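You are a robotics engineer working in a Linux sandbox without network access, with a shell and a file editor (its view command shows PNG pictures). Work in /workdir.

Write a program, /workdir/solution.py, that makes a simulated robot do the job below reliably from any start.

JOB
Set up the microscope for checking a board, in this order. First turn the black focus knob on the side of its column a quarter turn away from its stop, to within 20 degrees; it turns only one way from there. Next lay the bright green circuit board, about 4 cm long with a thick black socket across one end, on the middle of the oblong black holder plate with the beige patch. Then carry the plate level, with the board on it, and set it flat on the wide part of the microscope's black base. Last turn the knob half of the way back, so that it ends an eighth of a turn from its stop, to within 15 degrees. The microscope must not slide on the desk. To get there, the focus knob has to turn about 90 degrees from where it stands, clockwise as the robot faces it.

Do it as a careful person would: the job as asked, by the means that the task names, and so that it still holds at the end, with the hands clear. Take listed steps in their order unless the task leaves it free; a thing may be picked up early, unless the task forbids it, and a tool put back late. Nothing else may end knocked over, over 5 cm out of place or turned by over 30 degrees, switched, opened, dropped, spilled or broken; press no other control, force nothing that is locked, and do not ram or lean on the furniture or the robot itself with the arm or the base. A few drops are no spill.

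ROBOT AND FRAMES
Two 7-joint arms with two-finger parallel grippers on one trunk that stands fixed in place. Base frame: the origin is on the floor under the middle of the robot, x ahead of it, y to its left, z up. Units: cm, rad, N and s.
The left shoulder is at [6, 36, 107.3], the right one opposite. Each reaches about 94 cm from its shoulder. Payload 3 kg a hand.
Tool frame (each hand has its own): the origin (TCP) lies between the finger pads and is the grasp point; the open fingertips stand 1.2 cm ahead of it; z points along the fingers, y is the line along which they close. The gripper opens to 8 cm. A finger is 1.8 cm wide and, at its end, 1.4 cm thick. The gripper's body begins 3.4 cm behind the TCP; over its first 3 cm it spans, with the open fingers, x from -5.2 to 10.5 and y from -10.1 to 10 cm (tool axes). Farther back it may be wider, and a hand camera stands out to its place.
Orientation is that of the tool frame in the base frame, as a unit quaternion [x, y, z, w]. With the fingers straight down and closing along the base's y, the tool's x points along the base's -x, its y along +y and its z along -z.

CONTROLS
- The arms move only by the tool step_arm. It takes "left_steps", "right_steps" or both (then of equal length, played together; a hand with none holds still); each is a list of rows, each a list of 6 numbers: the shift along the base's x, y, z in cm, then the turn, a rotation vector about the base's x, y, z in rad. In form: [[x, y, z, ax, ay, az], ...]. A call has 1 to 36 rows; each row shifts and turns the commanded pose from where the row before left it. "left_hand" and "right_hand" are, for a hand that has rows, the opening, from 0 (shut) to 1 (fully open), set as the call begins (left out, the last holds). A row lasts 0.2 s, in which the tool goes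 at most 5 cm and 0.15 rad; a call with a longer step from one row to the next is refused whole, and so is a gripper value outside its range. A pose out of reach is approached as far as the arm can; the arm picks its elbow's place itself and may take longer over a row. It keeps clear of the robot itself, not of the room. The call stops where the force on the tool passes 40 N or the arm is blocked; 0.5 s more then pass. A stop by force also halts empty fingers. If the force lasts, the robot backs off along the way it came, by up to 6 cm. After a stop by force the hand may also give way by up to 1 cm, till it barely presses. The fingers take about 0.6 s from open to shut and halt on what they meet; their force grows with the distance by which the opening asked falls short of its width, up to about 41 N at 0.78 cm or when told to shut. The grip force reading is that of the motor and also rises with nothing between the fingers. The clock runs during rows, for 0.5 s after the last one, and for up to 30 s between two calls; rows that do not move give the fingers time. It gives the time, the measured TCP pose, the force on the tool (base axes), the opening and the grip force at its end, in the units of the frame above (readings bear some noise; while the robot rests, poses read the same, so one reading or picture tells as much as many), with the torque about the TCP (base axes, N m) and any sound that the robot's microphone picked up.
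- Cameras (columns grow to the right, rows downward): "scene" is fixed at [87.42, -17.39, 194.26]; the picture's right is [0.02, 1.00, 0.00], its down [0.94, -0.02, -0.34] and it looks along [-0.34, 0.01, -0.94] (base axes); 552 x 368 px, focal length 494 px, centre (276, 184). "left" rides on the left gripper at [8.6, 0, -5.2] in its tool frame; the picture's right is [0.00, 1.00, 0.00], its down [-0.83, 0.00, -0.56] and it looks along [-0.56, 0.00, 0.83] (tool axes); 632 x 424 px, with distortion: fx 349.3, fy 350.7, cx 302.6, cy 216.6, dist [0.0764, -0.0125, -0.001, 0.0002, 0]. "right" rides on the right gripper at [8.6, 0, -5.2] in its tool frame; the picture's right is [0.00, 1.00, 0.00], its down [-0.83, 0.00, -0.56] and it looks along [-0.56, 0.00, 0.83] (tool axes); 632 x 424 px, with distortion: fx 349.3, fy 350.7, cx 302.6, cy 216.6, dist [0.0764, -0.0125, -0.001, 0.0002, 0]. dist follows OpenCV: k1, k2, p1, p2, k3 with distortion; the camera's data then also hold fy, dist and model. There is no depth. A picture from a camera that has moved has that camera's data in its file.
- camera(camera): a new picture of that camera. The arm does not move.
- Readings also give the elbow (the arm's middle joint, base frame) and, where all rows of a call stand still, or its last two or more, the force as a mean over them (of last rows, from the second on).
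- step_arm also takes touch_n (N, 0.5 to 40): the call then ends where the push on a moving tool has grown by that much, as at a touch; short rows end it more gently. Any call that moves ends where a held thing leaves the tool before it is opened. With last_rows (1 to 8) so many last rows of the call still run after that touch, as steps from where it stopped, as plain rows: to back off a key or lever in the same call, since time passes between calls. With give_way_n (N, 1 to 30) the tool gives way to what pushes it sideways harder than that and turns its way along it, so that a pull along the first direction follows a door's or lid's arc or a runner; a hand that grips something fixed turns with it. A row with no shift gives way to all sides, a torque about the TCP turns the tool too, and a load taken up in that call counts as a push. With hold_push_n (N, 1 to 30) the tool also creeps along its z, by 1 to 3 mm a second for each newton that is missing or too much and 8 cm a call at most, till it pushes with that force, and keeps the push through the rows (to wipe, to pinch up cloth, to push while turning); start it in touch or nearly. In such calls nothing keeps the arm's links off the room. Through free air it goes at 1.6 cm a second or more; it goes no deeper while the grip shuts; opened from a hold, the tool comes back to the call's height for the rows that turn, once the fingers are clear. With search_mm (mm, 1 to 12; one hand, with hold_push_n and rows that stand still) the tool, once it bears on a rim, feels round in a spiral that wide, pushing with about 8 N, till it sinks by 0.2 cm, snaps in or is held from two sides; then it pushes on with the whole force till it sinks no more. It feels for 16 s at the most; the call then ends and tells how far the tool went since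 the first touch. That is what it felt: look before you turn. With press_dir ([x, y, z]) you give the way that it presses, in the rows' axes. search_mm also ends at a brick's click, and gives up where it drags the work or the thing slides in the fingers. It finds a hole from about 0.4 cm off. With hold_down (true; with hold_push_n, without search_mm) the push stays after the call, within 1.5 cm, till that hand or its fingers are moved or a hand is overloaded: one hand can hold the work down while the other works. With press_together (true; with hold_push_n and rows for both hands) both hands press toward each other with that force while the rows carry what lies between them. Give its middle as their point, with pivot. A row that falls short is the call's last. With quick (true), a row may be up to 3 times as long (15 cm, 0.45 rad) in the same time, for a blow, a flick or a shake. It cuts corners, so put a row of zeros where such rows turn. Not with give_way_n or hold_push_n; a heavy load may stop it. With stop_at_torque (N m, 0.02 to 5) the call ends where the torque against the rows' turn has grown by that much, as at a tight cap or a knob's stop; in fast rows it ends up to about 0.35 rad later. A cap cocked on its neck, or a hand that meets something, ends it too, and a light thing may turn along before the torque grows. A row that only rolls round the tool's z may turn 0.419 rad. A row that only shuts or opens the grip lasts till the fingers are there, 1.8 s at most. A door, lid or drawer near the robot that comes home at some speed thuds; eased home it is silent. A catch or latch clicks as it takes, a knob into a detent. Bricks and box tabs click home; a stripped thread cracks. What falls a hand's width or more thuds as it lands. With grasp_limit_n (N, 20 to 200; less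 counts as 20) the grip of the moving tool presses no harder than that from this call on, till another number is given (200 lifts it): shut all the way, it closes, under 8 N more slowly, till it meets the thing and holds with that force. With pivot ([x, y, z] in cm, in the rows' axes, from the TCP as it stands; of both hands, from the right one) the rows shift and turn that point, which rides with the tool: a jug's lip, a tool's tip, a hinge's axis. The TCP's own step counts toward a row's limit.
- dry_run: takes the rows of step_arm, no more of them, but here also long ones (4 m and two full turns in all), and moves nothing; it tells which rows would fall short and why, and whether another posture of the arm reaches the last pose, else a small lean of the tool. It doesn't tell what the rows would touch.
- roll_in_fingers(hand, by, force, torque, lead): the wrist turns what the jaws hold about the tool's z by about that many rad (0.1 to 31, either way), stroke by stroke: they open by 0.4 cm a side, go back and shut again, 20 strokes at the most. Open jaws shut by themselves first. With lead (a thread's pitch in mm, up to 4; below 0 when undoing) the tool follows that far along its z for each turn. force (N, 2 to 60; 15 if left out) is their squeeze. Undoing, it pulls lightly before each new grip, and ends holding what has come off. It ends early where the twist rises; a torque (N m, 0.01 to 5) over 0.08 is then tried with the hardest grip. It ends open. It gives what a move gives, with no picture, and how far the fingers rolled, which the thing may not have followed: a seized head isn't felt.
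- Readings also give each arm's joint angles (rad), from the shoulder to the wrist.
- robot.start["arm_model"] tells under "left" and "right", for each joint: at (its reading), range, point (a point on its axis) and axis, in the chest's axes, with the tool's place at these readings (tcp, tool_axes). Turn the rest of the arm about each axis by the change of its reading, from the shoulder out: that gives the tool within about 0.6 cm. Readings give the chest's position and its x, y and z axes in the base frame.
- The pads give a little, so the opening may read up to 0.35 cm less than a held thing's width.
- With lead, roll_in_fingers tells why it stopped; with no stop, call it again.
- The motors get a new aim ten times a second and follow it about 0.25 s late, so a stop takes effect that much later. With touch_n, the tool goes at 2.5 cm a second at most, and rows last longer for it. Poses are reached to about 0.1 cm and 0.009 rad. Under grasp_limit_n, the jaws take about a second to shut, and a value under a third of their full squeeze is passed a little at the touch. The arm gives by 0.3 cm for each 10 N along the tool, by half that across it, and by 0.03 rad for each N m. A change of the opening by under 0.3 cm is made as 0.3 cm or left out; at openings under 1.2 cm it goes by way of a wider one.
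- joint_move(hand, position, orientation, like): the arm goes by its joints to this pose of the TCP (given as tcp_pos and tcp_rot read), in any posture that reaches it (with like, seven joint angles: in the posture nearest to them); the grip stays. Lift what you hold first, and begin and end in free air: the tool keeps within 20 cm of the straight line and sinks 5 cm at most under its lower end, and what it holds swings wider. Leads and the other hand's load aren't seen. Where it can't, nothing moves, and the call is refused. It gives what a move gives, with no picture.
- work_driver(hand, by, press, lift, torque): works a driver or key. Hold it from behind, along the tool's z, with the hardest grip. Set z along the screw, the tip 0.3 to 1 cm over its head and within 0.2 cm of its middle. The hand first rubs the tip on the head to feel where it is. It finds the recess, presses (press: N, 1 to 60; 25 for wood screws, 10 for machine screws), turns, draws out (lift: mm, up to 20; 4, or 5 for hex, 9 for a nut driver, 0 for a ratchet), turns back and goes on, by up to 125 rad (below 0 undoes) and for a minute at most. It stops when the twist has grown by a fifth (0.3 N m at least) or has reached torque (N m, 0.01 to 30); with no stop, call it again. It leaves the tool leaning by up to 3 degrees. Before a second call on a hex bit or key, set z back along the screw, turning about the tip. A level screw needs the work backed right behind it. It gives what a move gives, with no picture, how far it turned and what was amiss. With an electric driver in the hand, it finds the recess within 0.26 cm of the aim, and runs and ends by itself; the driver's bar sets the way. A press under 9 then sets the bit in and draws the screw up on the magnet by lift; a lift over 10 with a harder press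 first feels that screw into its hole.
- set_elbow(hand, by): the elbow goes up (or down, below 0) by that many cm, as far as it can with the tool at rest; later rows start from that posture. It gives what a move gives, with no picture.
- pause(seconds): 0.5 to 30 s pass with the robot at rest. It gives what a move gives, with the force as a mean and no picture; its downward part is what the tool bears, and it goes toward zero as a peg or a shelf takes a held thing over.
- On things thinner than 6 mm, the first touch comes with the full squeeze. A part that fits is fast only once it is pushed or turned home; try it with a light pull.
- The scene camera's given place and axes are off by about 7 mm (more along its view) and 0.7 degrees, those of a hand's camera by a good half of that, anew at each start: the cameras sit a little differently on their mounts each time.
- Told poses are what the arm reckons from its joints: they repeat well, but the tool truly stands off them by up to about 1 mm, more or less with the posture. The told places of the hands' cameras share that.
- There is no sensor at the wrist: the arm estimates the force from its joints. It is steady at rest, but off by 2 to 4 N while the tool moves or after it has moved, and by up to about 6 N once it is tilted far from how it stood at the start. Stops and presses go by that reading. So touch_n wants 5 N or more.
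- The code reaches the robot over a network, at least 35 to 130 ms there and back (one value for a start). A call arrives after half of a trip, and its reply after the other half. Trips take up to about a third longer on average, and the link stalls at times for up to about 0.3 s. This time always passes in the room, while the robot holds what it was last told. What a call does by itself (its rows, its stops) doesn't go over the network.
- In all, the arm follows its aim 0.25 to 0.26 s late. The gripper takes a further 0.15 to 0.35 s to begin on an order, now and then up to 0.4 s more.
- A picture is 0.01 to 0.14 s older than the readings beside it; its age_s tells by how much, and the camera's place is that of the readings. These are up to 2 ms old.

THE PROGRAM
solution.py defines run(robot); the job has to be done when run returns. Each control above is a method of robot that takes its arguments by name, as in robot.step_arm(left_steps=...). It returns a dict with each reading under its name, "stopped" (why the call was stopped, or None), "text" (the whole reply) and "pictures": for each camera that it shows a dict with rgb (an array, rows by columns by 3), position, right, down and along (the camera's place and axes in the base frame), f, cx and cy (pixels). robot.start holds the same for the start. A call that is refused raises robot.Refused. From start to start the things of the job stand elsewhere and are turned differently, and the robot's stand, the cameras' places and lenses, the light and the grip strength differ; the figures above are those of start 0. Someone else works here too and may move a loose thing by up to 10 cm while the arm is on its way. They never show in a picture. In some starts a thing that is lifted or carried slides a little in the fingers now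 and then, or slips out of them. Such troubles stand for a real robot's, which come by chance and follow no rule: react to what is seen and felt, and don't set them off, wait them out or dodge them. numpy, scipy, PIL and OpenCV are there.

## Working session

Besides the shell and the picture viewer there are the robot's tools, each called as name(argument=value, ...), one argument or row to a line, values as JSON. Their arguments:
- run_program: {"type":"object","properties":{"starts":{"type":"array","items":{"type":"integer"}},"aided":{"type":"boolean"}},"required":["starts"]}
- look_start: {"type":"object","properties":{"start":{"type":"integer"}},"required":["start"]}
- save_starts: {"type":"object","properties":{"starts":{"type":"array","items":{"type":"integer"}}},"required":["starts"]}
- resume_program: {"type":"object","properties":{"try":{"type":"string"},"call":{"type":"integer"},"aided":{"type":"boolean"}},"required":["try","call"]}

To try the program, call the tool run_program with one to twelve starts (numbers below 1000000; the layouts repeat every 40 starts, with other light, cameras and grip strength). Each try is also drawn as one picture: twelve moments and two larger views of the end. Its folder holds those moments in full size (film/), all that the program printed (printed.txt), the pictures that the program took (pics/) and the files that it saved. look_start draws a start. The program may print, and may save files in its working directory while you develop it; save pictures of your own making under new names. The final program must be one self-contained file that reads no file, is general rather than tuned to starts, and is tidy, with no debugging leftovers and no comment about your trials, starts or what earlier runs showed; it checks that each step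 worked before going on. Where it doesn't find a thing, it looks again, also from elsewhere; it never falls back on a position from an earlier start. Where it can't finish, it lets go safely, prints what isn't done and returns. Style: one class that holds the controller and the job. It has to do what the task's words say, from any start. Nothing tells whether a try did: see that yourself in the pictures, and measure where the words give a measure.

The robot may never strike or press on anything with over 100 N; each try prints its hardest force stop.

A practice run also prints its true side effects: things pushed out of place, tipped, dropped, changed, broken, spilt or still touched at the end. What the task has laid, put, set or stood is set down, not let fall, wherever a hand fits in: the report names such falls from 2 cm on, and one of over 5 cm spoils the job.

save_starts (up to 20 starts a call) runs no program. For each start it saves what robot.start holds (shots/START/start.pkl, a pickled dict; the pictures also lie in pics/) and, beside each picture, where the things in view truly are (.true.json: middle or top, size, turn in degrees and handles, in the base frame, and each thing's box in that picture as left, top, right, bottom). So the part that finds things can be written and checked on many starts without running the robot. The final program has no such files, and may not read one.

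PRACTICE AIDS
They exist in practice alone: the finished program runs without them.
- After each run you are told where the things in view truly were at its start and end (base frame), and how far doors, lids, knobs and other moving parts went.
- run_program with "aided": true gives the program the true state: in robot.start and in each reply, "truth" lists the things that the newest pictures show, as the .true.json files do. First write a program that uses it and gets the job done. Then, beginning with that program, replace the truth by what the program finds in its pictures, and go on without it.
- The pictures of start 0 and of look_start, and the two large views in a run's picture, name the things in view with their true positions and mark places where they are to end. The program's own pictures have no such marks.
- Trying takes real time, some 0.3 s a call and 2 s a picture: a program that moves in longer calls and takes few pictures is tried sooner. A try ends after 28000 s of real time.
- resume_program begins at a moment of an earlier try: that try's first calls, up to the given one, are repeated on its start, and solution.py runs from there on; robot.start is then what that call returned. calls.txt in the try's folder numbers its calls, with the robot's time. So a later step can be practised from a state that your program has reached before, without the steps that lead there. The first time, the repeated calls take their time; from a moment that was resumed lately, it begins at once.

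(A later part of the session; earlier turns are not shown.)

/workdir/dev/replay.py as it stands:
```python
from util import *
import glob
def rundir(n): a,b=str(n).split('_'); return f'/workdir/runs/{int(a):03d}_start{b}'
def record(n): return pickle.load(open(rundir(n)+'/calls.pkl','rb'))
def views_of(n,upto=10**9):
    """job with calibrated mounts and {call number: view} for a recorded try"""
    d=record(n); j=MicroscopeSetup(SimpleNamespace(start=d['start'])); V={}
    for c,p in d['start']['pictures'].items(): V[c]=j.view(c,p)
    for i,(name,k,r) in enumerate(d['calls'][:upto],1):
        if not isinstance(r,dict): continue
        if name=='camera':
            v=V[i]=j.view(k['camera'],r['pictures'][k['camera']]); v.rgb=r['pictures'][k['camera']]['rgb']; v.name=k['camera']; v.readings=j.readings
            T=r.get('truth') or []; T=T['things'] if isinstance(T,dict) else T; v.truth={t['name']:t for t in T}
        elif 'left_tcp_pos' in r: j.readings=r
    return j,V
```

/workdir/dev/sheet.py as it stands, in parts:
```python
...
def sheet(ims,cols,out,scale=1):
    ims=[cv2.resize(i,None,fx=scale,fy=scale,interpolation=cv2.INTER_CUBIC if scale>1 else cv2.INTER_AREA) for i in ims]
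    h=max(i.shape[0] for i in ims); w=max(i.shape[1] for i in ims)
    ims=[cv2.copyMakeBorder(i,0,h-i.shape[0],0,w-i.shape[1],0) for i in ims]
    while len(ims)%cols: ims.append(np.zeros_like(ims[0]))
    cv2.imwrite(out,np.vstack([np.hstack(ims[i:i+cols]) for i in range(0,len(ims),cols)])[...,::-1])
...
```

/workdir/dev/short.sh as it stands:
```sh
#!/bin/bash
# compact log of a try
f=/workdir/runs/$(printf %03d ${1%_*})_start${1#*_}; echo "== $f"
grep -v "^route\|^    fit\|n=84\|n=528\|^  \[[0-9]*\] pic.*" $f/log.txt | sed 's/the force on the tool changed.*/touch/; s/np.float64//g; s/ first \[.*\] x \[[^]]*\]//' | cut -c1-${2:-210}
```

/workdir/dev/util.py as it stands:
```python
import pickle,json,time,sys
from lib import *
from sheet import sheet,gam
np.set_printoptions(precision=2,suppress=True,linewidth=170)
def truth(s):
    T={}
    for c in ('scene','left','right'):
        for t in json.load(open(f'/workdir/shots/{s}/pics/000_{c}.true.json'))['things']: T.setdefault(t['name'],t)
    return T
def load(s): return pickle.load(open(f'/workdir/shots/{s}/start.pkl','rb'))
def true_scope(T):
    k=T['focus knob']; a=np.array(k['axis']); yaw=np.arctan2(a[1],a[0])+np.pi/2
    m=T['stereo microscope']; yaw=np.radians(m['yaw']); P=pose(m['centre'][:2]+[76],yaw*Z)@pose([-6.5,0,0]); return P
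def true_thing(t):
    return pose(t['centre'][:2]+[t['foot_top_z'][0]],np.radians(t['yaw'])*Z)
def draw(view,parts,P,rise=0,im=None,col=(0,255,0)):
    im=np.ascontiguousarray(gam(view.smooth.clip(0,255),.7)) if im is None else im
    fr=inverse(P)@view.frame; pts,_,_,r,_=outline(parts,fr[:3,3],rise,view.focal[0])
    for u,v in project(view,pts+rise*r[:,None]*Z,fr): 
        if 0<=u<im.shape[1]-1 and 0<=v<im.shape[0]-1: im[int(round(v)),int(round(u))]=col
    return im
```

```bash
cd /workdir/dev && cat /sys/fs/cgroup/memory.events /sys/fs/cgroup/memory.max /sys/fs/cgroup/memory.peak 2>&1; dmesg 2>/dev/null | tail -5; free -m; ps aux --sort=-rss | head -5; for r in 36 1 12 20; do grep -o "cpu=[0-9.]*" ../runs/012_start$r/log.txt | sort -t= -k2 -n | tail -3 | tr '\n' ' '; echo; done; ls -la ../runs/012_*/calls.pkl; df -h /workdir | tail -1; ls -la --time-style=full-iso ../runs/012_*/log.txt | awk '{print $7,$9}'
```

```text
cat: /sys/fs/cgroup/memory.events: No such file or directory
cat: /sys/fs/cgroup/memory.max: No such file or directory
cat: /sys/fs/cgroup/memory.peak: No such file or directory
               total        used        free      shared  buff/cache   available
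Mem:            3984         329        3386          13         491        3655
Swap:              0           0           0
USER       PID %CPU %MEM    VSZ   RSS TTY      STAT START   TIME COMMAND
root         1  0.2  0.3  65600 13444 ?        S<Ll 01:43   0:36 /process_api --firecracker-init --addr 0.0.0.0:2024 --max-ws-buffer-size 32768 --block-local-connections --log-vsock-port 5002 --control-vsock-port 5001 --listen-vsock-port 2024 --tcp-readiness-only --auth-required
agent     4669  0.0  0.1   7112  4236 ?        R    05:35   0:00 ps aux --sort=-rss
agent      449  0.0  0.0   6244  3744 ?        Ss   01:44   0:00 bash /dev/fd/3
cpu=1.3 cpu=4.1 cpu=10.0 
cpu=1.6 cpu=4.1 cpu=10.7 
cpu=1.4 cpu=4.2 cpu=10.7 
cpu=4.2 cpu=5.8 cpu=9.8 
-rw-r--r-- 1 agent agent 23770727 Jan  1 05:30 ../runs/012_start1/calls.pkl
-rw-r--r-- 1 agent agent 27041885 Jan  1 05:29 ../runs/012_start10/calls.pkl
-rw-r--r-- 1 agent agent 40484611 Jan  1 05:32 ../runs/012_start12/calls.pkl
-rw-r--r-- 1 agent agent 27904206 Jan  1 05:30 ../runs/012_start16/calls.pkl
-rw-r--r-- 1 agent agent 30416134 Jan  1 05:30 ../runs/012_start18/calls.pkl
-rw-r--r-- 1 agent agent 22137702 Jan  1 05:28 ../runs/012_start2/calls.pkl
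-rw-r--r-- 1 agent agent 45353485 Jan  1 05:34 ../runs/012_start20/calls.pkl
-rw-r--r-- 1 agent agent 22077902 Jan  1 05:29 ../runs/012_start3/calls.pkl
-rw-r--r-- 1 agent agent 22116929 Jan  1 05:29 ../runs/012_start36/calls.pkl
-rw-r--r-- 1 agent agent 27936955 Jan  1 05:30 ../runs/012_start6/calls.pkl
-rw-r--r-- 1 agent agent 20420889 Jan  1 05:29 ../runs/012_start8/calls.pkl
/dev/vda        252G  2.8G   79G   4% /
05:30:02.227832281 ../runs/012_start1/log.txt
05:29:53.194937990 ../runs/012_start10/log.txt
05:32:49.732202557 ../runs/012_start12/log.txt
05:30:11.628147491 ../runs/012_start16/log.txt
05:30:39.356119268 ../runs/012_start18/log.txt
05:28:58.336408370 ../runs/012_start2/log.txt
05:34:43.482715377 ../runs/012_start20/log.txt
05:29:23.860241358 ../runs/012_start3/log.txt
05:29:51.764321815 ../runs/012_start36/log.txt
05:30:45.750920717 ../runs/012_start6/log.txt
05:29:04.772384166 ../runs/012_start8/log.txt
```

```bash
cd /workdir/dev && ./short.sh 12_12 170 | sed -n '14,100p'
```

```text
  [61] stopped step_arm {} stopped in row 14 (left hand): the held thing left the tool; the commanded pose is now the measured one
locate [66] t=117 cpu=0.3 holder plate True (79.08,10.51,75.81|83.5 t0.6)
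locate [66] t=117 cpu=0.2 circuit board True (75.39,17.15,75.72|106.9 t0.2)
take_back [66] t=117 cpu=0.6 False circuit board 2
plan [66] t=117 cpu=0.2 n=48 left cost 1.72 q [ 0.41  0.73 -0.2   1.53  0.17  0.89 -1.13] width 3.12 route (75.39,17.15,78.69|106.9 t0.0) (78.88,10.54,78.69|173.5 t0.0) (
locate [71] t=123 cpu=0.2 circuit board True (75.36,17.10,75.78|104.7 t0.7)
locate [74] t=126 cpu=0.3 circuit board False (75.36,17.10,75.78|104.7 t0.7)
take [75] t=127 cpu=0.5 circuit board False width 4.96
locate [80] t=133 cpu=0.3 circuit board True (75.29,17.35,75.80|106.5 t0.8)
plan [80] t=133 cpu=0.2 n=64 left cost 1.88 q [ 0.03  0.73  0.26  1.55 -0.21  0.88 -0.93] width 3.12 route (75.29,17.35,78.69|106.5 t0.0) (78.88,10.54,78.69|173.5 t0.0) (
locate [86] t=140 cpu=0.3 circuit board True (75.37,17.19,75.82|101.6 t1.1)
locate [89] t=143 cpu=0.3 circuit board False (75.37,17.19,75.82|101.6 t1.1)
take [90] t=145 cpu=0.6 circuit board False width 4.96
locate [95] t=150 cpu=0.3 circuit board True (75.28,17.38,75.84|105.9 t1.2)
plan [95] t=150 cpu=0.3 n=64 left cost 1.86 q [ 0.15  0.71  0.1   1.56 -0.07  0.86 -1.02] width 3.12 route (75.28,17.38,78.69|105.9 t0.0) (78.88,10.54,78.69|173.5 t0.0) (
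locate [102] t=159 cpu=0.2 circuit board True (75.36,17.19,75.89|102.7 t1.5)
locate [105] t=162 cpu=0.3 circuit board True (75.59,16.72,75.80|107.0 t0.4)
  [107] stopped step_arm {'touch_n': 6} stopped in row 15 (left hand): touch
touch_down [107] t=168 cpu=0.0 0.91 of 1.70 tcp [75.01 18.33 77.18]
take [111] t=174 cpu=0.6 circuit board False width 4.9
locate [116] t=180 cpu=0.2 circuit board True (75.24,17.31,75.82|106.4 t0.5)
plan [116] t=180 cpu=0.2 n=64 left cost 2.72 q [ 0.96  1.04 -1.01  1.48  0.94  1.15  1.63] width 3.12 route (75.24,17.31,78.69|106.4 t0.0) (78.88,10.54,78.69|83.5 t0.0) (
locate [123] t=188 cpu=0.3 circuit board True (75.16,17.48,75.72|106.6 t1.0)
locate [126] t=191 cpu=0.4 circuit board True (75.11,17.83,75.54|109.3 t2.9)
  [128] stopped step_arm {'touch_n': 6} stopped in row 12 (left hand): touch
touch_down [128] t=196 cpu=0.0 0.61 of 1.70 tcp [74.54 19.56 77.19]
take [129] t=198 cpu=0.7 circuit board False width 4.9
locate [134] t=204 cpu=0.3 circuit board True (75.39,17.34,75.60|105.3 t2.9)
plan [134] t=204 cpu=0.3 n=64 left cost 3.87 q [ 0.22  0.7   0.01  1.58  0.05  0.83 -1.11] width 3.12 route (75.39,17.34,78.69|105.3 t0.0) (78.88,10.54,78.69|173.5 t0.0) 
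locate [141] t=212 cpu=0.3 circuit board True (75.39,17.01,75.76|107.0 t0.3)
locate [144] t=215 cpu=0.3 circuit board True (75.36,17.12,76.08|101.9 t2.0)
  [146] stopped step_arm {'touch_n': 6} stopped in row 18 (left hand): touch
touch_down [146] t=221 cpu=0.0 1.21 of 1.70 tcp [74.92 18.83 77.2 ]
take [150] t=228 cpu=0.6 circuit board False width 4.93
locate [155] t=233 cpu=0.3 circuit board True (75.13,17.32,76.10|104.6 t2.2)
plan [155] t=233 cpu=0.2 n=96 left cost 3.43 q [ 0.29  0.64 -0.15  1.72  0.61  0.74  1.55] width 3.12 route (75.13,17.32,78.69|104.6 t0.0) (78.88,10.54,78.69|83.5 t0.0) (
locate [162] t=242 cpu=0.3 circuit board True (75.23,17.10,76.19|105.6 t2.1)
locate [165] t=245 cpu=0.4 circuit board True (75.29,17.31,75.76|107.4 t0.6)
  [167] stopped step_arm {'touch_n': 6} stopped in row 15 (left hand): touch
touch_down [167] t=251 cpu=0.0 1.01 of 1.70 tcp [74.71 19.02 77.4 ]
take [171] t=258 cpu=0.8 circuit board False width 4.9
locate [176] t=264 cpu=0.3 circuit board True (75.20,17.29,75.72|107.0 t0.1)
plan [176] t=264 cpu=0.3 n=64 left cost 5.86 q [ 0.1   0.72  0.18  1.54 -0.15  0.89 -0.95] width 3.12 route (75.20,17.29,78.69|107.0 t0.0) (78.88,10.54,78.69|173.5 t0.0) 
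locate [183] t=272 cpu=0.3 circuit board True (75.35,16.67,75.74|101.0 t0.3)
locate [186] t=275 cpu=0.3 circuit board True (75.27,17.01,76.05|101.7 t2.5)
  [188] stopped step_arm {'touch_n': 6} stopped in row 17 (left hand): touch
touch_down [188] t=281 cpu=0.0 1.12 of 1.70 tcp [74.82 18.78 77.23]
take [192] t=288 cpu=0.7 circuit board False width 4.93
locate [197] t=293 cpu=0.3 circuit board True (75.05,17.27,76.07|104.7 t2.6)
plan [197] t=293 cpu=0.3 n=96 left cost 4.79 q [ 0.42  0.71 -0.22  1.58  0.24  0.86  0.35] width 0.85 route (75.05,17.27,78.69|104.7 t0.0) (78.88,10.54,78.69|173.5 t0.0) 
locate [202] t=300 cpu=0.3 circuit board True (75.15,17.15,76.15|105.5 t3.0)
locate [205] t=302 cpu=0.3 circuit board True (75.01,17.14,76.46|104.7 t4.4)
  [207] stopped step_arm {'touch_n': 6} stopped in row 14 (left hand): touch
touch_down [207] t=308 cpu=0.0 0.80 of 1.70 tcp [74.51 18.87 77.9 ]
take [209] t=311 cpu=0.7 circuit board True width 0.78
locate [212] t=316 cpu=0.6 holder plate True (79.06,10.18,75.96|84.1 t1.3)
  [215] stopped step_arm {'touch_n': 6} stopped in row 5 (left hand): touch
touch_down [215] t=321 cpu=0.0 0.08 of 1.60 tcp [77.1  10.27 78.85]
locate [220] t=329 cpu=0.5 holder plate True (79.03,10.11,76.02|84.2 t1.0)
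locate [220] t=329 cpu=0.3 circuit board True (78.93,10.36,76.65|174.8 t0.5)
plan [220] t=329 cpu=1.3 n=1620 left cost 4.31 q [-0.2   0.95  0.46  1.28  0.09  0.95 -1.64] width 7.15 route (79.03,10.11,79.22|84.2 t0.0) (73.23,1.84,79.22|84.7 t0.0) (
locate [230] t=344 cpu=0.4 holder plate True (79.11,10.62,75.83|84.3 t0.4)
locate [230] t=344 cpu=0.3 circuit board True (79.02,10.30,76.56|172.3 t0.4)
locate [233] t=347 cpu=0.5 holder plate True (79.12,10.66,75.87|84.5 t0.3)
  [235] stopped step_arm {'touch_n': 6} stopped in row 14 (left hand): touch
touch_down [235] t=353 cpu=0.0 0.99 of 1.60 tcp [79.65 16.42 77.44]
take [237] t=356 cpu=1.3 holder plate True width 7.16
sag 0.0
sag 0.0
sag 0.0
sag 0.0
  [253] stopped step_arm {'touch_n': 6} stopped in row 11 (left hand): touch
touch_down [253] t=382 cpu=0.0 0.70 of 1.60 tcp [66.37 -7.56 79.22]
locate [258] t=389 cpu=0.4 holder plate True (65.86,-13.63,77.46|85.2 t0.7)
locate [258] t=389 cpu=0.2 circuit board True (65.75,-13.55,78.22|175.5 t0.6)
plan [258] t=389 cpu=0.3 n=1056 left cost 0.82 q [ 0.24  0.73  0.1   1.53  1.71  1.09 -0.2 ] deg -45 standoff 10.0 lean 15
stroke [272] t=416 cpu=0.4 knob 40.0 scope (75.73,-15.83,76.00|175.1 t0.1)
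```

```bash
cd /workdir/dev && grep -n "pic.*truth" ../runs/012_start12/log.txt | sed -n '9,22p' | cut -c1-220; python3 - <<'EOF'
from replay import *
d=record('12_12')
for i,(n,k,r) in enumerate(d['calls'],1):
    if n=='step_arm' and any(a.endswith('_hand') for a in k) and 55<i<212: print(i,{a:b for a,b in k.items() if 'steps' not in a},r['left_grip_width'],r['left_tcp_pos'])
j,V=views_of('12_12',112)
ks=[k for k in V if isinstance(k,int) and k>=60]
print(ks)
sheet([gam(V[k].rgb,.7) for k in ks[:6]],2,'/workdir/pics/v.png')
EOF
```

```text
51:  [53] pic left truth: [('focus k', [76.2, -11.6, 97.5], 89.5, None), ('green t', [72.4, 22.5, 76.3], 39.0, 0), ('black b', [79.1, 10.2, 76.5], 84.0, 0)]
62:  [56] pic left truth: [('focus k', [76.2, -11.6, 97.5], 89.5, None), ('green t', [72.4, 22.5, 76.3], 39.0, 0), ('black b', [79.1, 10.2, 76.5], 84.0, 0)]
77:  [66] pic left truth: [('focus k', [76.2, -11.6, 97.5], 89.5, None), ('green t', [75.2, 17.3, 76.9], 103.0, 16), ('black b', [79.1, 10.2, 76.5], 84.0, 0)]
101:  [71] pic left truth: [('focus k', [76.2, -11.6, 97.5], 89.5, None), ('green t', [75.2, 17.3, 76.9], 103.0, 16), ('black b', [79.1, 10.2, 76.5], 84.0, 0)]
112:  [74] pic left truth: [('focus k', [76.2, -11.6, 97.5], 89.5, None), ('green t', [75.2, 17.3, 76.9], 103.0, 16), ('black b', [79.1, 10.2, 76.5], 84.0, 0)]
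126:  [80] pic left truth: [('focus k', [76.2, -11.6, 97.5], 89.5, None), ('green t', [75.2, 17.3, 76.9], 103.0, 16), ('black b', [79.1, 10.2, 76.5], 84.0, 0)]
139:  [86] pic left truth: [('focus k', [76.2, -11.6, 97.5], 89.5, None), ('green t', [75.2, 17.3, 76.9], 103.0, 16), ('black b', [79.1, 10.2, 76.5], 84.0, 0)]
150:  [89] pic left truth: [('focus k', [76.2, -11.6, 97.5], 89.5, None), ('green t', [75.2, 17.3, 76.9], 103.0, 16), ('black b', [79.1, 10.2, 76.5], 84.0, 0)]
164:  [95] pic left truth: [('focus k', [76.2, -11.6, 97.5], 89.5, None), ('green t', [75.2, 17.3, 76.9], 103.0, 16), ('black b', [79.1, 10.2, 76.5], 84.0, 0)]
177:  [102] pic left truth: [('focus k', [76.2, -11.6, 97.5], 89.5, None), ('green t', [75.2, 17.3, 76.9], 103.0, 16), ('black b', [79.1, 10.2, 76.5], 84.0, 0)]
188:  [105] pic left truth: [('focus k', [76.2, -11.6, 97.5], 89.5, None), ('green t', [75.2, 17.3, 76.9], 103.0, 16), ('black b', [79.1, 10.2, 76.5], 84.0, 0)]
204:  [116] pic left truth: [('focus k', [76.2, -11.6, 97.5], 89.5, None), ('green t', [75.2, 17.3, 76.9], 103.0, 16), ('black b', [79.1, 10.2, 76.5], 84.0, 0)]
217:  [123] pic left truth: [('focus k', [76.2, -11.6, 97.5], 89.5, None), ('green t', [75.2, 17.3, 76.9], 103.0, 16), ('black b', [79.1, 10.2, 76.5], 84.0, 0)]
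228:  [126] pic left truth: [('focus k', [76.2, -11.6, 97.5], 89.5, None), ('green t', [75.2, 17.3, 76.9], 103.0, 16), ('black b', [79.1, 10.2, 76.5], 84.0, 0)]
60 {'grasp_limit_n': 20, 'left_hand': 0.0} 3.13 [73.57, 23.64, 77.47]
62 {'grasp_limit_n': 200, 'left_hand': np.float64(0.615)} 4.96 [75.03, 17.48, 80.08]
64 {'grasp_limit_n': 200, 'left_hand': 1.0} 7.95 [75.03, 17.48, 90.11]
68 {'grasp_limit_n': 200, 'left_hand': np.float64(0.615)} 4.96 [74.81, 18.78, 87.14]
83 {'grasp_limit_n': 200, 'left_hand': np.float64(0.615)} 4.96 [74.69, 19.15, 87.17]
99 {'grasp_limit_n': 200, 'left_hand': np.float64(0.615)} 4.96 [74.61, 19.24, 87.16]
109 {'grasp_limit_n': 20, 'left_hand': 0.0} 3.51 [75.01, 18.36, 77.49]
110 {'grasp_limit_n': 200, 'left_hand': np.float64(0.615)} 4.9 [75.01, 18.36, 77.49]
120 {'grasp_limit_n': 200, 'left_hand': np.float64(0.615)} 4.9 [74.64, 19.03, 87.17]
138 {'grasp_limit_n': 200, 'left_hand': np.float64(0.615)} 4.9 [74.63, 19.55, 86.86]
148 {'grasp_limit_n': 20, 'left_hand': 0.0} 3.54 [74.93, 18.83, 77.39]
149 {'grasp_limit_n': 200, 'left_hand': np.float64(0.615)} 4.93 [74.93, 18.83, 77.39]
159 {'grasp_limit_n': 200, 'left_hand': np.float64(0.615)} 4.93 [73.79, 22.22, 87.04]
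169 {'grasp_limit_n': 20, 'left_hand': 0.0} 3.51 [74.72, 18.89, 77.51]
170 {'grasp_limit_n': 200, 'left_hand': np.float64(0.615)} 4.9 [74.72, 18.89, 77.51]
180 {'grasp_limit_n': 200, 'left_hand': np.float64(0.615)} 4.9 [74.63, 18.91, 87.14]
190 {'grasp_limit_n': 20, 'left_hand': 0.0} 3.54 [74.85, 18.78, 77.43]
191 {'grasp_limit_n': 200, 'left_hand': np.float64(0.615)} 4.93 [74.85, 18.78, 77.44]
199 {'grasp_limit_n': 200, 'left_hand': np.float64(0.33125)} 2.64 [74.4, 19.44, 87.34]
209 {'grasp_limit_n': 20, 'left_hand': 0.0} 0.78 [74.44, 18.86, 78.05]
[66, 71, 74, 80, 86, 89, 95, 102, 105]
```

View /workdir/pics/v.png

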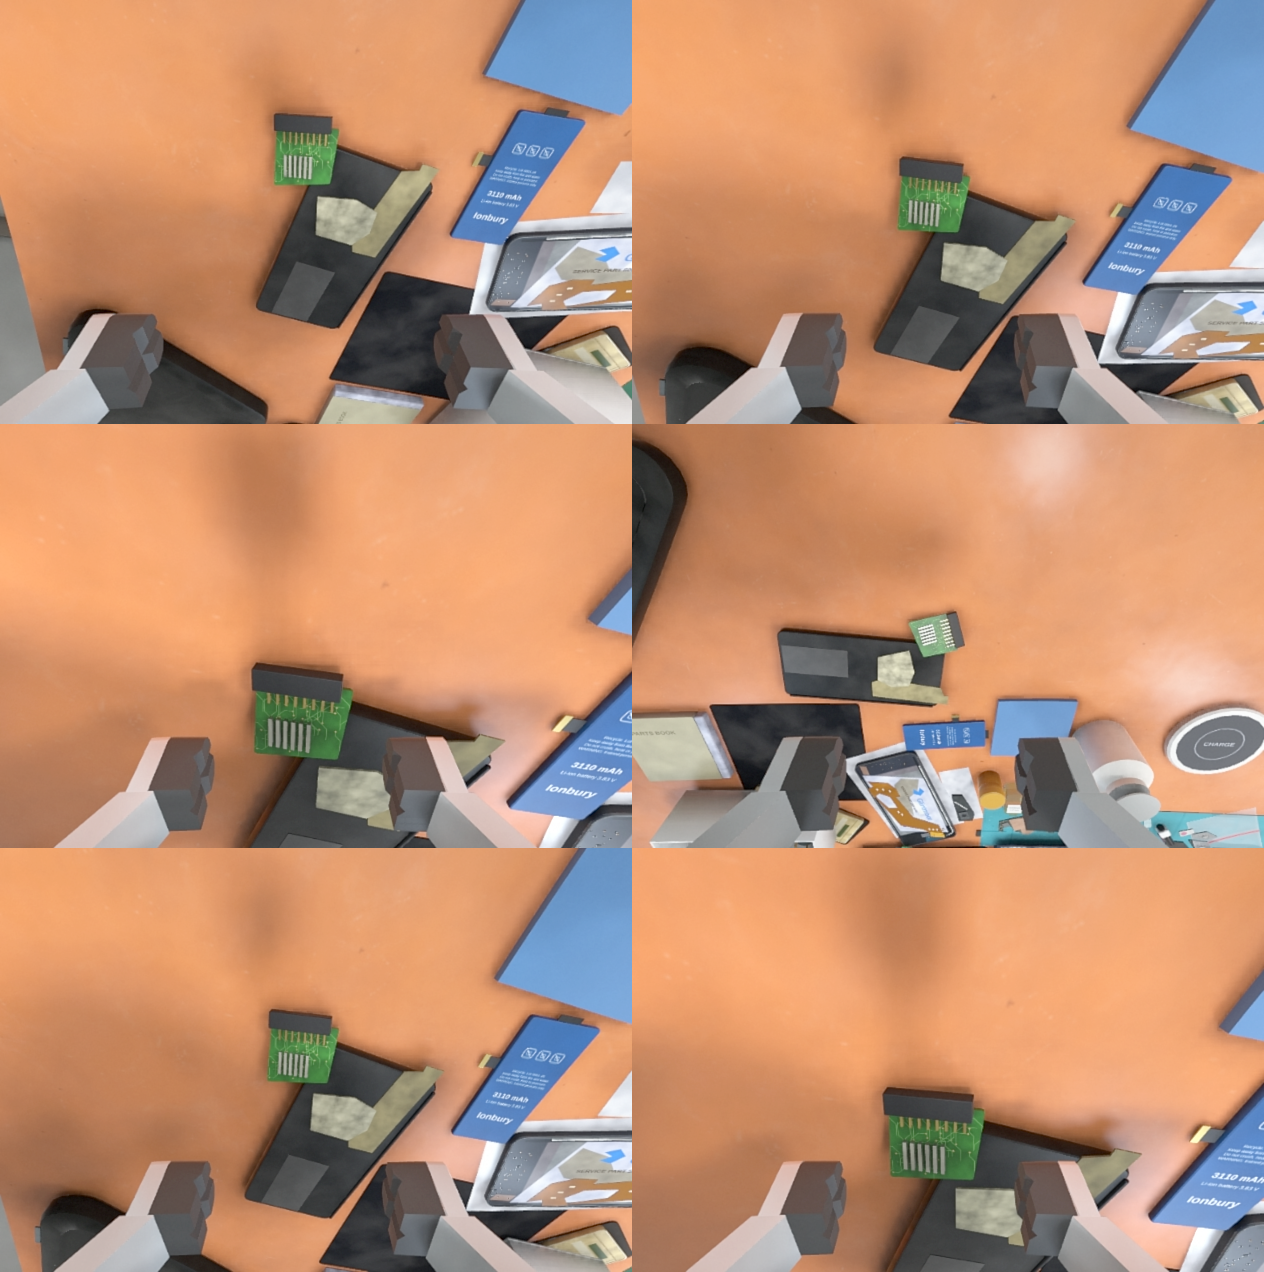

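```bash
cd /workdir/dev && python3 - <<'EOF'
from replay import *
for run in ('12_10','12_12','12_16','12_18','12_20'):
    d=record(run); C=d['calls']
    for i,(n,k,r) in enumerate(C,1):
        if isinstance(r,dict) and r.get('stopped') and 'left the tool' in r['stopped']:
            h='left' if 'left_steps' in k else 'right'
            g=max(q for q in range(i) if C[q][1].get(h+'_hand',1)==0)
            def tr(rng):
                for q in rng:
                    if C[q][0]=='camera':
                        T=C[q][2]['truth']; T=T['things'] if isinstance(T,dict) else T
                        return [(t['name'][:5],t['centre'],t['yaw'],t['tilt']) for t in T if t['name'] in ('green test board','black board holder')]
            print(run,i,'rows',len(k[h+'_steps']),r['stopped'][:18],'t since grip %.1f'%(r['time']-C[g][2]['time']),'grip at',C[g][2][h+'_tcp_pos'],C[g][2][h+'_grip_width'],C[g][2][h+'_grasp_force'],'-> now',r[h+'_tcp_pos'],r[h+'_grip_width'],r[h+'_grasp_force'],[l for l in r['text'].split('\n') if 'sound' in l or 'heard' in l])
            print('    before',tr(range(g,0,-1)),'\n    after',tr(range(i+2,len(C))))
EOF
./short.sh 12_20 190 | sed -n '13,200p' | grep -v "n=96 NONE" | head -70; grep -c "NONE" ../runs/012_start20/log.txt
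```

```text
12_10 60 rows 11 stopped in row 11  t since grip 2.7 grip at [78.99, 13.16, 77.47] 3.12 17.4 -> now [65.77, 10.19, 80.25] 2.72 0.0 []
    before [('green', [79.9, 14.7, 76.3], -122.0, 0), ('black', [67.3, 11.7, 76.5], 131.0, 0)] 
    after [('green', [70.2, 12.5, 77.3], -136.0, 6), ('black', [67.3, 11.7, 76.5], 131.0, 0)]
12_10 104 rows 4 stopped in row 4 ( t since grip 2.9 grip at [63.09, 16.6, 77.58] 7.16 44.0 -> now [63.37, 16.23, 80.54] 4.94 0.1 []
    before [('green', [67.4, 11.7, 77.2], -139.0, 1), ('black', [67.3, 11.7, 76.5], 131.0, 0)] 
    after [('green', [67.5, 11.8, 77.2], -139.0, 1), ('black', [67.4, 11.7, 76.5], 132.0, 0)]
12_12 61 rows 26 stopped in row 14  t since grip 3.5 grip at [73.57, 23.64, 77.47] 3.13 17.2 -> now [75.04, 17.48, 80.09] 1.65 0.2 []
    before [('green', [72.4, 22.5, 76.3], 39.0, 0), ('black', [79.1, 10.2, 76.5], 84.0, 0)] 
    after [('green', [75.2, 17.3, 76.9], 103.0, 16), ('black', [79.1, 10.2, 76.5], 84.0, 0)]
12_16 61 rows 17 stopped in row 7 ( t since grip 1.7 grip at [72.02, 43.51, 77.4] 3.1 18.0 -> now [71.28, 37.62, 80.19] 2.65 0.1 []
    before [('green', [71.2, 42.5, 76.3], 46.0, 0), ('black', [65.9, 23.3, 76.5], -99.0, 0)] 
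    after [('green', [70.8, 39.4, 76.3], 38.0, 0), ('black', [65.9, 23.3, 76.5], -99.0, 0)]
12_18 108 rows 10 stopped in row 9 ( t since grip 7.1 grip at [69.95, 7.68, 77.56] 7.16 42.2 -> now [70.91, 1.99, 80.78] 1.71 0.2 []
    before [('green', [64.6, 4.5, 77.2], 123.0, 1), ('black', [64.8, 4.2, 76.5], -147.0, 0)] 
    after [('green', [65.7, -0.7, 77.7], 140.0, 13), ('black', [66.9, -1.4, 77.3], -130.0, 13)]
12_20 57 rows 15 stopped in row 5 ( t since grip 1.6 grip at [32.79, 54.89, 77.73] 3.1 19.3 -> now [35.51, 55.77, 80.47] 1.77 0.1 []
    before [('green', [31.2, 55.5, 76.3], -28.0, 0), ('black', [43.6, 56.4, 76.5], 43.0, 0)] 
    after [('green', [32.3, 55.8, 76.3], -21.0, 0), ('black', [41.3, 49.1, 76.5], 42.0, 0)]
12_20 75 rows 13 stopped in row 11  t since grip 2.6 grip at [33.93, 55.35, 77.7] 3.1 18.8 -> now [40.51, 51.64, 80.45] 2.14 0.0 []
    before [('green', [32.3, 55.8, 76.3], -21.0, 0), ('black', [41.3, 49.1, 76.5], 42.0, 0)] 
    after [('green', [36.9, 52.2, 76.8], 20.0, 17), ('black', [41.3, 49.1, 76.5], 42.0, 0)]
12_20 130 rows 14 stopped in row 9 ( t since grip 2.1 grip at [38.23, 52.41, 77.48] 3.1 18.9 -> now [33.91, 59.86, 80.29] 2.64 0.0 []
    before [('green', [36.9, 51.9, 76.3], 18.0, 0), ('black', [28.8, 65.3, 76.5], 44.0, 0)] 
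    after [('green', [33.9, 57.1, 76.3], 31.0, 0), ('black', [28.8, 65.3, 76.5], 44.0, 0)]
take [56] t=95 cpu=0.6 circuit board True width 3.1
  [57] stopped step_arm {} stopped in row 5 (left hand): the held thing left the tool; the commanded pose is now the measured one
locate [62] t=104 cpu=0.3 holder plate True (41.32,49.22,76.10|41.8 t1.5)
locate [62] t=104 cpu=0.2 circuit board True (32.31,55.81,75.82|-20.1 t0.1)
take_back [62] t=104 cpu=0.5 False circuit board 2
plan [62] t=104 cpu=0.2 n=96 left cost 3.54 q [-0.65 -0.05  0.18  2.72 -0.32  0.71 -0.56] width 3.12 route (32.31,55.81,78.85|-20.1 t0.0) (41.18,49.39,78.85|41.8 t0.0) (41.18,49.39,76.85|41.
locate [67] t=110 cpu=0.2 circuit board True (32.29,55.81,75.77|-20.0 t0.3)
locate [70] t=112 cpu=0.3 circuit board True (32.28,55.79,75.75|-19.8 t0.7)
  [72] stopped step_arm {'touch_n': 6} stopped in row 12 (left hand): touch
touch_down [72] t=118 cpu=0.0 0.85 of 1.70 tcp [33.95 55.25 77.49]
take [74] t=121 cpu=0.6 circuit board True width 3.1
  [75] stopped step_arm {} stopped in row 11 (left hand): the held thing left the tool; the commanded pose is now the measured one
locate [80] t=131 cpu=0.4 holder plate True (41.30,49.13,76.19|42.1 t0.7)
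locate [80] t=131 cpu=0.2 circuit board True (37.01,52.26,75.89|22.9 t0.1)
take_back [80] t=131 cpu=0.6 False circuit board 2
plan [80] t=131 cpu=0.0 n=0 NONE
plan [80] t=131 cpu=0.2 n=96 left cost 2.83 q [-0.52 -0.11  0.04  2.83  0.01  0.42 -0.09] width 3.12 route (37.01,52.26,78.85|22.9 t0.0) (29.23,65.30,78.85|45.0 t0.0) (29.23,65.30,76.61|45.0
plan [80] t=131 cpu=2.1 n=1980 left cost 6.04 q [-2.03  0.93  1.27  2.08 -0.84  1.42 -2.62] width 7.15 route (29.09,65.44,79.22|-135.0 t0.0) (35.48,57.39,79.22|-93.4 t0.0) (41.86,49.33,79.22
plan [80] t=131 cpu=0.2 n=36 left cost 1.60 q [-0.75  0.23  0.29  2.32  0.03  0.9  -2.89] width 7.15 route (41.30,49.13,79.22|42.1 t0.0) (35.19,57.28,79.22|43.6 t0.0) (29.09,65.44,79.22|45.0
locate [89] t=147 cpu=0.3 holder plate True (41.31,49.05,76.00|42.4 t0.5)
locate [92] t=149 cpu=0.4 holder plate True (41.48,49.23,76.05|42.5 t0.8)
  [94] stopped step_arm {'touch_n': 6} stopped in row 14 (left hand): touch
touch_down [94] t=155 cpu=0.0 1.00 of 1.60 tcp [45.76 53.21 77.48]
take [96] t=158 cpu=1.8 holder plate True width 7.19
sag 0.0
sag 0.0
sag 0.0
sag 0.0
  [112] stopped step_arm {'touch_n': 6} stopped in row 10 (left hand): touch
touch_down [112] t=181 cpu=0.0 0.56 of 1.60 tcp [33.15 69.56 77.61]
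locate [117] t=189 cpu=0.3 holder plate True (28.86,65.32,75.99|44.6 t0.5)
locate [117] t=189 cpu=0.2 circuit board True (36.75,51.50,75.84|18.1 t0.3)
make_room [117] t=189 cpu=5.8 True
plan [117] t=189 cpu=0.2 n=96 left cost 3.10 q [-0.45 -0.13 -0.02  2.85 -0.    0.41 -3.29] width 3.12 route (36.75,51.50,78.85|18.1 t0.0) (28.72,65.46,78.85|44.6 t0.0) (28.72,65.46,76.75|44.
locate [122] t=195 cpu=0.2 circuit board True (36.69,51.76,75.80|18.8 t0.6)
locate [125] t=198 cpu=0.3 circuit board True (36.68,51.76,75.80|19.0 t1.5)
  [127] stopped step_arm {'touch_n': 6} stopped in row 15 (left hand): touch
touch_down [127] t=203 cpu=0.0 0.93 of 1.70 tcp [38.27 52.36 77.28]
take [129] t=207 cpu=0.6 circuit board True width 3.1
  [130] stopped step_arm {} stopped in row 9 (left hand): the held thing left the tool; the commanded pose is now the measured one
locate [135] t=217 cpu=0.4 holder plate True (28.75,65.31,75.88|45.1 t1.5)
locate [135] t=217 cpu=0.3 circuit board True (33.81,57.00,75.81|32.4 t0.2)
take_back [135] t=217 cpu=0.7 False circuit board 2
plan [135] t=217 cpu=0.3 n=96 left cost 2.64 q [-0.63 -0.12 -0.02  2.84 -0.    0.41 -3.22] width 3.12 route (33.81,57.00,78.85|32.4 t0.0) (28.62,65.46,78.85|45.1 t0.0) (28.62,65.46,76.64|45.
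locate [140] t=223 cpu=0.3 circuit board True (33.78,56.99,75.78|32.2 t0.5)
locate [143] t=226 cpu=0.3 circuit board True (33.75,56.98,75.79|32.0 t1.5)
  [145] stopped step_arm {'touch_n': 6} stopped in row 13 (left hand): touch
touch_down [145] t=231 cpu=0.0 0.91 of 1.70 tcp [35.14 57.98 77.28]
take [147] t=235 cpu=0.7 circuit board True width 3.1
locate [150] t=238 cpu=0.8 holder plate True (28.97,65.49,76.01|44.7 t1.0)
  [153] stopped step_arm {'touch_n': 6} stopped in row 11 (left hand): touch
touch_down [153] t=244 cpu=0.0 0.66 of 1.60 tcp [29.96 66.95 78.3 ]
locate [158] t=252 cpu=0.5 holder plate True (28.92,65.42,76.06|44.6 t1.5)
locate [158] t=252 cpu=0.3 circuit board True (28.90,65.71,76.76|45.4 t0.4)
plan [158] t=252 cpu=2.4 n=1980 left cost 5.89 q [-2.01  0.94  1.26  2.06 -0.83  1.46 -2.63] width 7.15 route (28.92,65.42,79.22|44.6 t0.0) (39.81,52.58,79.22|86.4 t0.0) (50.70,39.74,79.22|1
locate [166] t=265 cpu=0.5 holder plate True (29.01,65.49,76.09|44.6 t1.1)
locate [166] t=265 cpu=0.3 circuit board True (28.79,65.60,76.76|45.5 t0.7)
locate [169] t=268 cpu=0.5 holder plate True (29.12,65.59,76.07|44.9 t0.7)
  [171] stopped step_arm {'touch_n': 6} stopped in row 12 (left hand): touch
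touch_down [171] t=273 cpu=0.0 0.92 of 1.60 tcp [33.22 69.7  77.53]
take [173] t=276 cpu=1.4 holder plate True width 7.16
sag 0.0
sag 0.0
  [182] stopped step_arm {'touch_n': 10} stopped in row 6 (left hand): touch
in hand sag None
  [185] stopped step_arm {'touch_n': 10} stopped in row 10 (left hand): touch
in hand sag None
  [188] stopped step_arm {'touch_n': 10} stopped in row 9 (left hand): touch
in hand sag None
  [193] stopped step_arm {'touch_n': 6} stopped in row 6 (left hand): touch
9
```

```bash
cd /workdir/dev && ./short.sh 12_20 400 | sed -n '13,200p' | grep -v "n=96 NONE" | sed -n '55,100p'; python3 - <<'EOF'
from replay import *
d=record('12_20')
for i,(n,k,r) in enumerate(d['calls'],1):
    if n=='step_arm' and 173<i<196: print(i,len(k['left_steps']),r['left_grip_width'],r['left_tcp_pos'],r['left_contact_force'],np.round(r['left_joint angles'],2),(r['stopped'] or '')[:150])
j,V=views_of('12_20',200)
ks=[k for k in V if isinstance(k,int) and k>=174]
print(ks)
for k in ks: print(k,[(t['name'][:5],t['centre'],t['yaw'],t['tilt']) for t in V[k].truth.values() if t['name'] in ('green test board','black board holder')])
sheet([gam(V[k].rgb,.7) for k in ks[:6]],2,'/workdir/pics/v.png')
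EOF
```

```text
plan [158] t=252 cpu=2.4 n=1980 left cost 5.89 q [-2.01  0.94  1.26  2.06 -0.83  1.46 -2.63] width 7.15 route (28.92,65.42,79.22|44.6 t0.0) (39.81,52.58,79.22|86.4 t0.0) (50.70,39.74,79.22|128.2 t0.0) (54.25,33.62,79.22|128.2 t0.0) (54.25,33.62,77.53|128.2 t0.3)
locate [166] t=265 cpu=0.5 holder plate True (29.01,65.49,76.09|44.6 t1.1)
locate [166] t=265 cpu=0.3 circuit board True (28.79,65.60,76.76|45.5 t0.7)
locate [169] t=268 cpu=0.5 holder plate True (29.12,65.59,76.07|44.9 t0.7)
  [171] stopped step_arm {'touch_n': 6} stopped in row 12 (left hand): touch
touch_down [171] t=273 cpu=0.0 0.92 of 1.60 tcp [33.22 69.7  77.53]
take [173] t=276 cpu=1.4 holder plate True width 7.16
sag 0.0
sag 0.0
  [182] stopped step_arm {'touch_n': 10} stopped in row 6 (left hand): touch
in hand sag None
  [185] stopped step_arm {'touch_n': 10} stopped in row 10 (left hand): touch
in hand sag None
  [188] stopped step_arm {'touch_n': 10} stopped in row 9 (left hand): touch
in hand sag None
  [193] stopped step_arm {'touch_n': 6} stopped in row 6 (left hand): touch
touch_down [193] t=314 cpu=0.0 0.32 of 1.60 tcp [33.13 69.47 77.99]
locate [198] t=321 cpu=0.4 holder plate True (29.03,65.39,76.04|45.1 t1.0)
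locate [198] t=321 cpu=0.3 circuit board True (28.25,64.67,76.58|46.9 t0.9)
take_back [198] t=321 cpu=0.7 False holder plate 3
plan [198] t=321 cpu=0.3 n=96 left cost 2.61 q [-1.24 -0.12  0.35  2.8   0.11  0.44 -3.31] width 3.12 route (28.25,64.67,78.85|46.9 t0.0) (28.89,65.54,78.85|45.1 t0.0) (28.89,65.54,76.80|45.1 t1.0)
locate [207] t=334 cpu=0.2 circuit board True (28.47,64.85,76.62|47.0 t0.6)
locate [210] t=337 cpu=0.3 circuit board True (28.51,64.89,76.73|47.6 t0.6)
  [212] stopped step_arm {'touch_n': 6} stopped in row 14 (left hand): touch
touch_down [212] t=342 cpu=0.0 0.94 of 1.70 tcp [29.59 66.28 78.21]
take [214] t=345 cpu=0.6 circuit board True width 3.1
locate [217] t=348 cpu=0.6 holder plate True (28.99,65.33,76.07|45.2 t1.5)
  [220] stopped step_arm {'touch_n': 6} stopped in row 9 (left hand): touch
touch_down [220] t=353 cpu=0.0 0.64 of 1.60 tcp [30.02 66.81 78.33]
locate [225] t=361 cpu=0.4 holder plate True (28.94,65.29,76.12|45.1 t1.8)
locate [225] t=361 cpu=0.3 circuit board True (28.88,65.48,76.78|44.5 t0.3)
plan [225] t=361 cpu=2.3 n=1980 left cost 5.96 q [-1.92  0.75  1.12  2.08 -0.66  1.33 -2.74] width 7.15 route (28.94,65.29,79.22|45.1 t0.0) (39.82,52.52,79.22|86.7 t0.0) (50.70,39.74,79.22|128.2 t0.0) (54.25,33.62,79.22|128.2 t0.0) (54.25,33.62,77.53|128.2 t0.3)
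locate [232] t=372 cpu=0.5 holder plate True (29.00,65.34,76.12|45.1 t1.2)
locate [232] t=372 cpu=0.3 circuit board True (28.80,65.41,76.83|45.0 t0.5)
locate [235] t=375 cpu=0.5 holder plate True (29.13,65.46,76.01|45.3 t0.5)
  [237] stopped step_arm {'touch_n': 6} stopped in row 13 (left hand): touch
touch_down [237] t=380 cpu=0.0 1.04 of 1.60 tcp [33.21 69.53 77.48]
take [239] t=383 cpu=1.3 holder plate True width 7.16
sag 0.0
sag 0.0
in hand sag 3.8
in hand sag 4.2
  [255] stopped step_arm {'touch_n': 6} stopped in row 11 (left hand): touch
touch_down [255] t=412 cpu=0.0 0.82 of 1.60 tcp [50.69 38.16 79.21]
locate [260] t=419 cpu=0.4 holder plate True (54.64,33.16,77.57|128.2 t0.5)
locate [260] t=419 cpu=0.2 circuit board True (54.36,33.22,78.36|128.3 t0.9)
176 4 7.16 [33.03, 69.54, 80.72] [-1.4, -1.2, -3.0] [-2.06  0.92  1.17  2.23 -0.91  1.27 -2.6 ] 
179 15 7.16 [40.2, 58.44, 80.84] [-1.3, 0.5, -1.8] [-2.03  0.9   1.19  2.44 -0.75  0.88 -1.83] 
182 17 7.16 [41.89, 54.94, 80.85] [-1.0, 0.4, 0.3] [-1.99  0.86  1.18  2.52 -0.74  0.71 -1.61] stopped in row 6 (left hand): the force on the tool changed by as much as was asked; the commanded pose now lies on the row's line, as far along as th
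185 20 7.16 [41.94, 54.77, 80.78] [-2.4, 0.2, -0.6] [-1.98  0.85  1.17  2.52 -0.73  0.69 -1.59] stopped in row 10 (left hand): the force on the tool changed by as much as was asked; the commanded pose now lies on the row's line, as far along as t
188 20 7.16 [41.92, 54.85, 80.7] [-0.4, -1.7, -2.0] [-1.98  0.86  1.17  2.52 -0.72  0.7  -1.63] stopped in row 9 (left hand): the force on the tool changed by as much as was asked; the commanded pose now lies on the row's line, as far along as th
191 18 7.16 [33.03, 69.47, 80.81] [-2.1, -0.5, -2.2] [-2.05  0.89  1.16  2.24 -0.89  1.25 -2.6 ] 
192 6 7.16 [33.1, 69.48, 78.31] [0.5, 0.7, -0.4] [-2.    0.95  1.1   2.2  -0.92  1.26 -2.6 ] 
193 16 7.16 [33.13, 69.47, 77.99] [-1.2, 0.2, -1.0] [-1.99  0.95  1.09  2.19 -0.92  1.25 -2.6 ] stopped in row 6 (left hand): the force on the tool changed by as much as was asked; the commanded pose now lies on the row's line, as far along as th
194 5 8.0 [33.13, 69.47, 77.99] [-1.9, -0.2, -0.1] [-1.99  0.95  1.09  2.19 -0.92  1.25 -2.6 ] 
195 11 8.0 [36.28, 72.67, 86.89] [-2.2, -1.4, -0.9] [-1.99  0.87  1.23  2.06 -0.78  1.42 -2.67] 
[175, 178, 181, 184, 187, 190, 198]
175 [('green', [29.0, 65.8, 77.2], 44.0, 1), ('black', [28.8, 65.3, 76.5], 44.0, 0)]
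178 [('green', [28.7, 65.7, 80.1], 44.0, 0), ('black', [28.5, 65.2, 79.4], 44.0, 1)]
181 [('green', [39.4, 52.7, 80.2], 85.0, 0), ('black', [39.7, 52.2, 79.5], 85.0, 1)]
184 [('green', [42.3, 49.2, 78.9], 97.0, 12), ('black', [42.6, 49.0, 78.1], 97.0, 13)]
187 [('green', [42.4, 48.9, 78.8], 98.0, 11), ('black', [42.6, 49.0, 78.1], 97.0, 12)]
190 [('green', [42.3, 48.7, 78.7], 96.0, 11), ('black', [42.4, 49.1, 78.1], 95.0, 12)]
198 [('green', [28.6, 65.0, 77.2], 46.0, 1), ('black', [28.8, 65.2, 76.5], 45.0, 0)]
```

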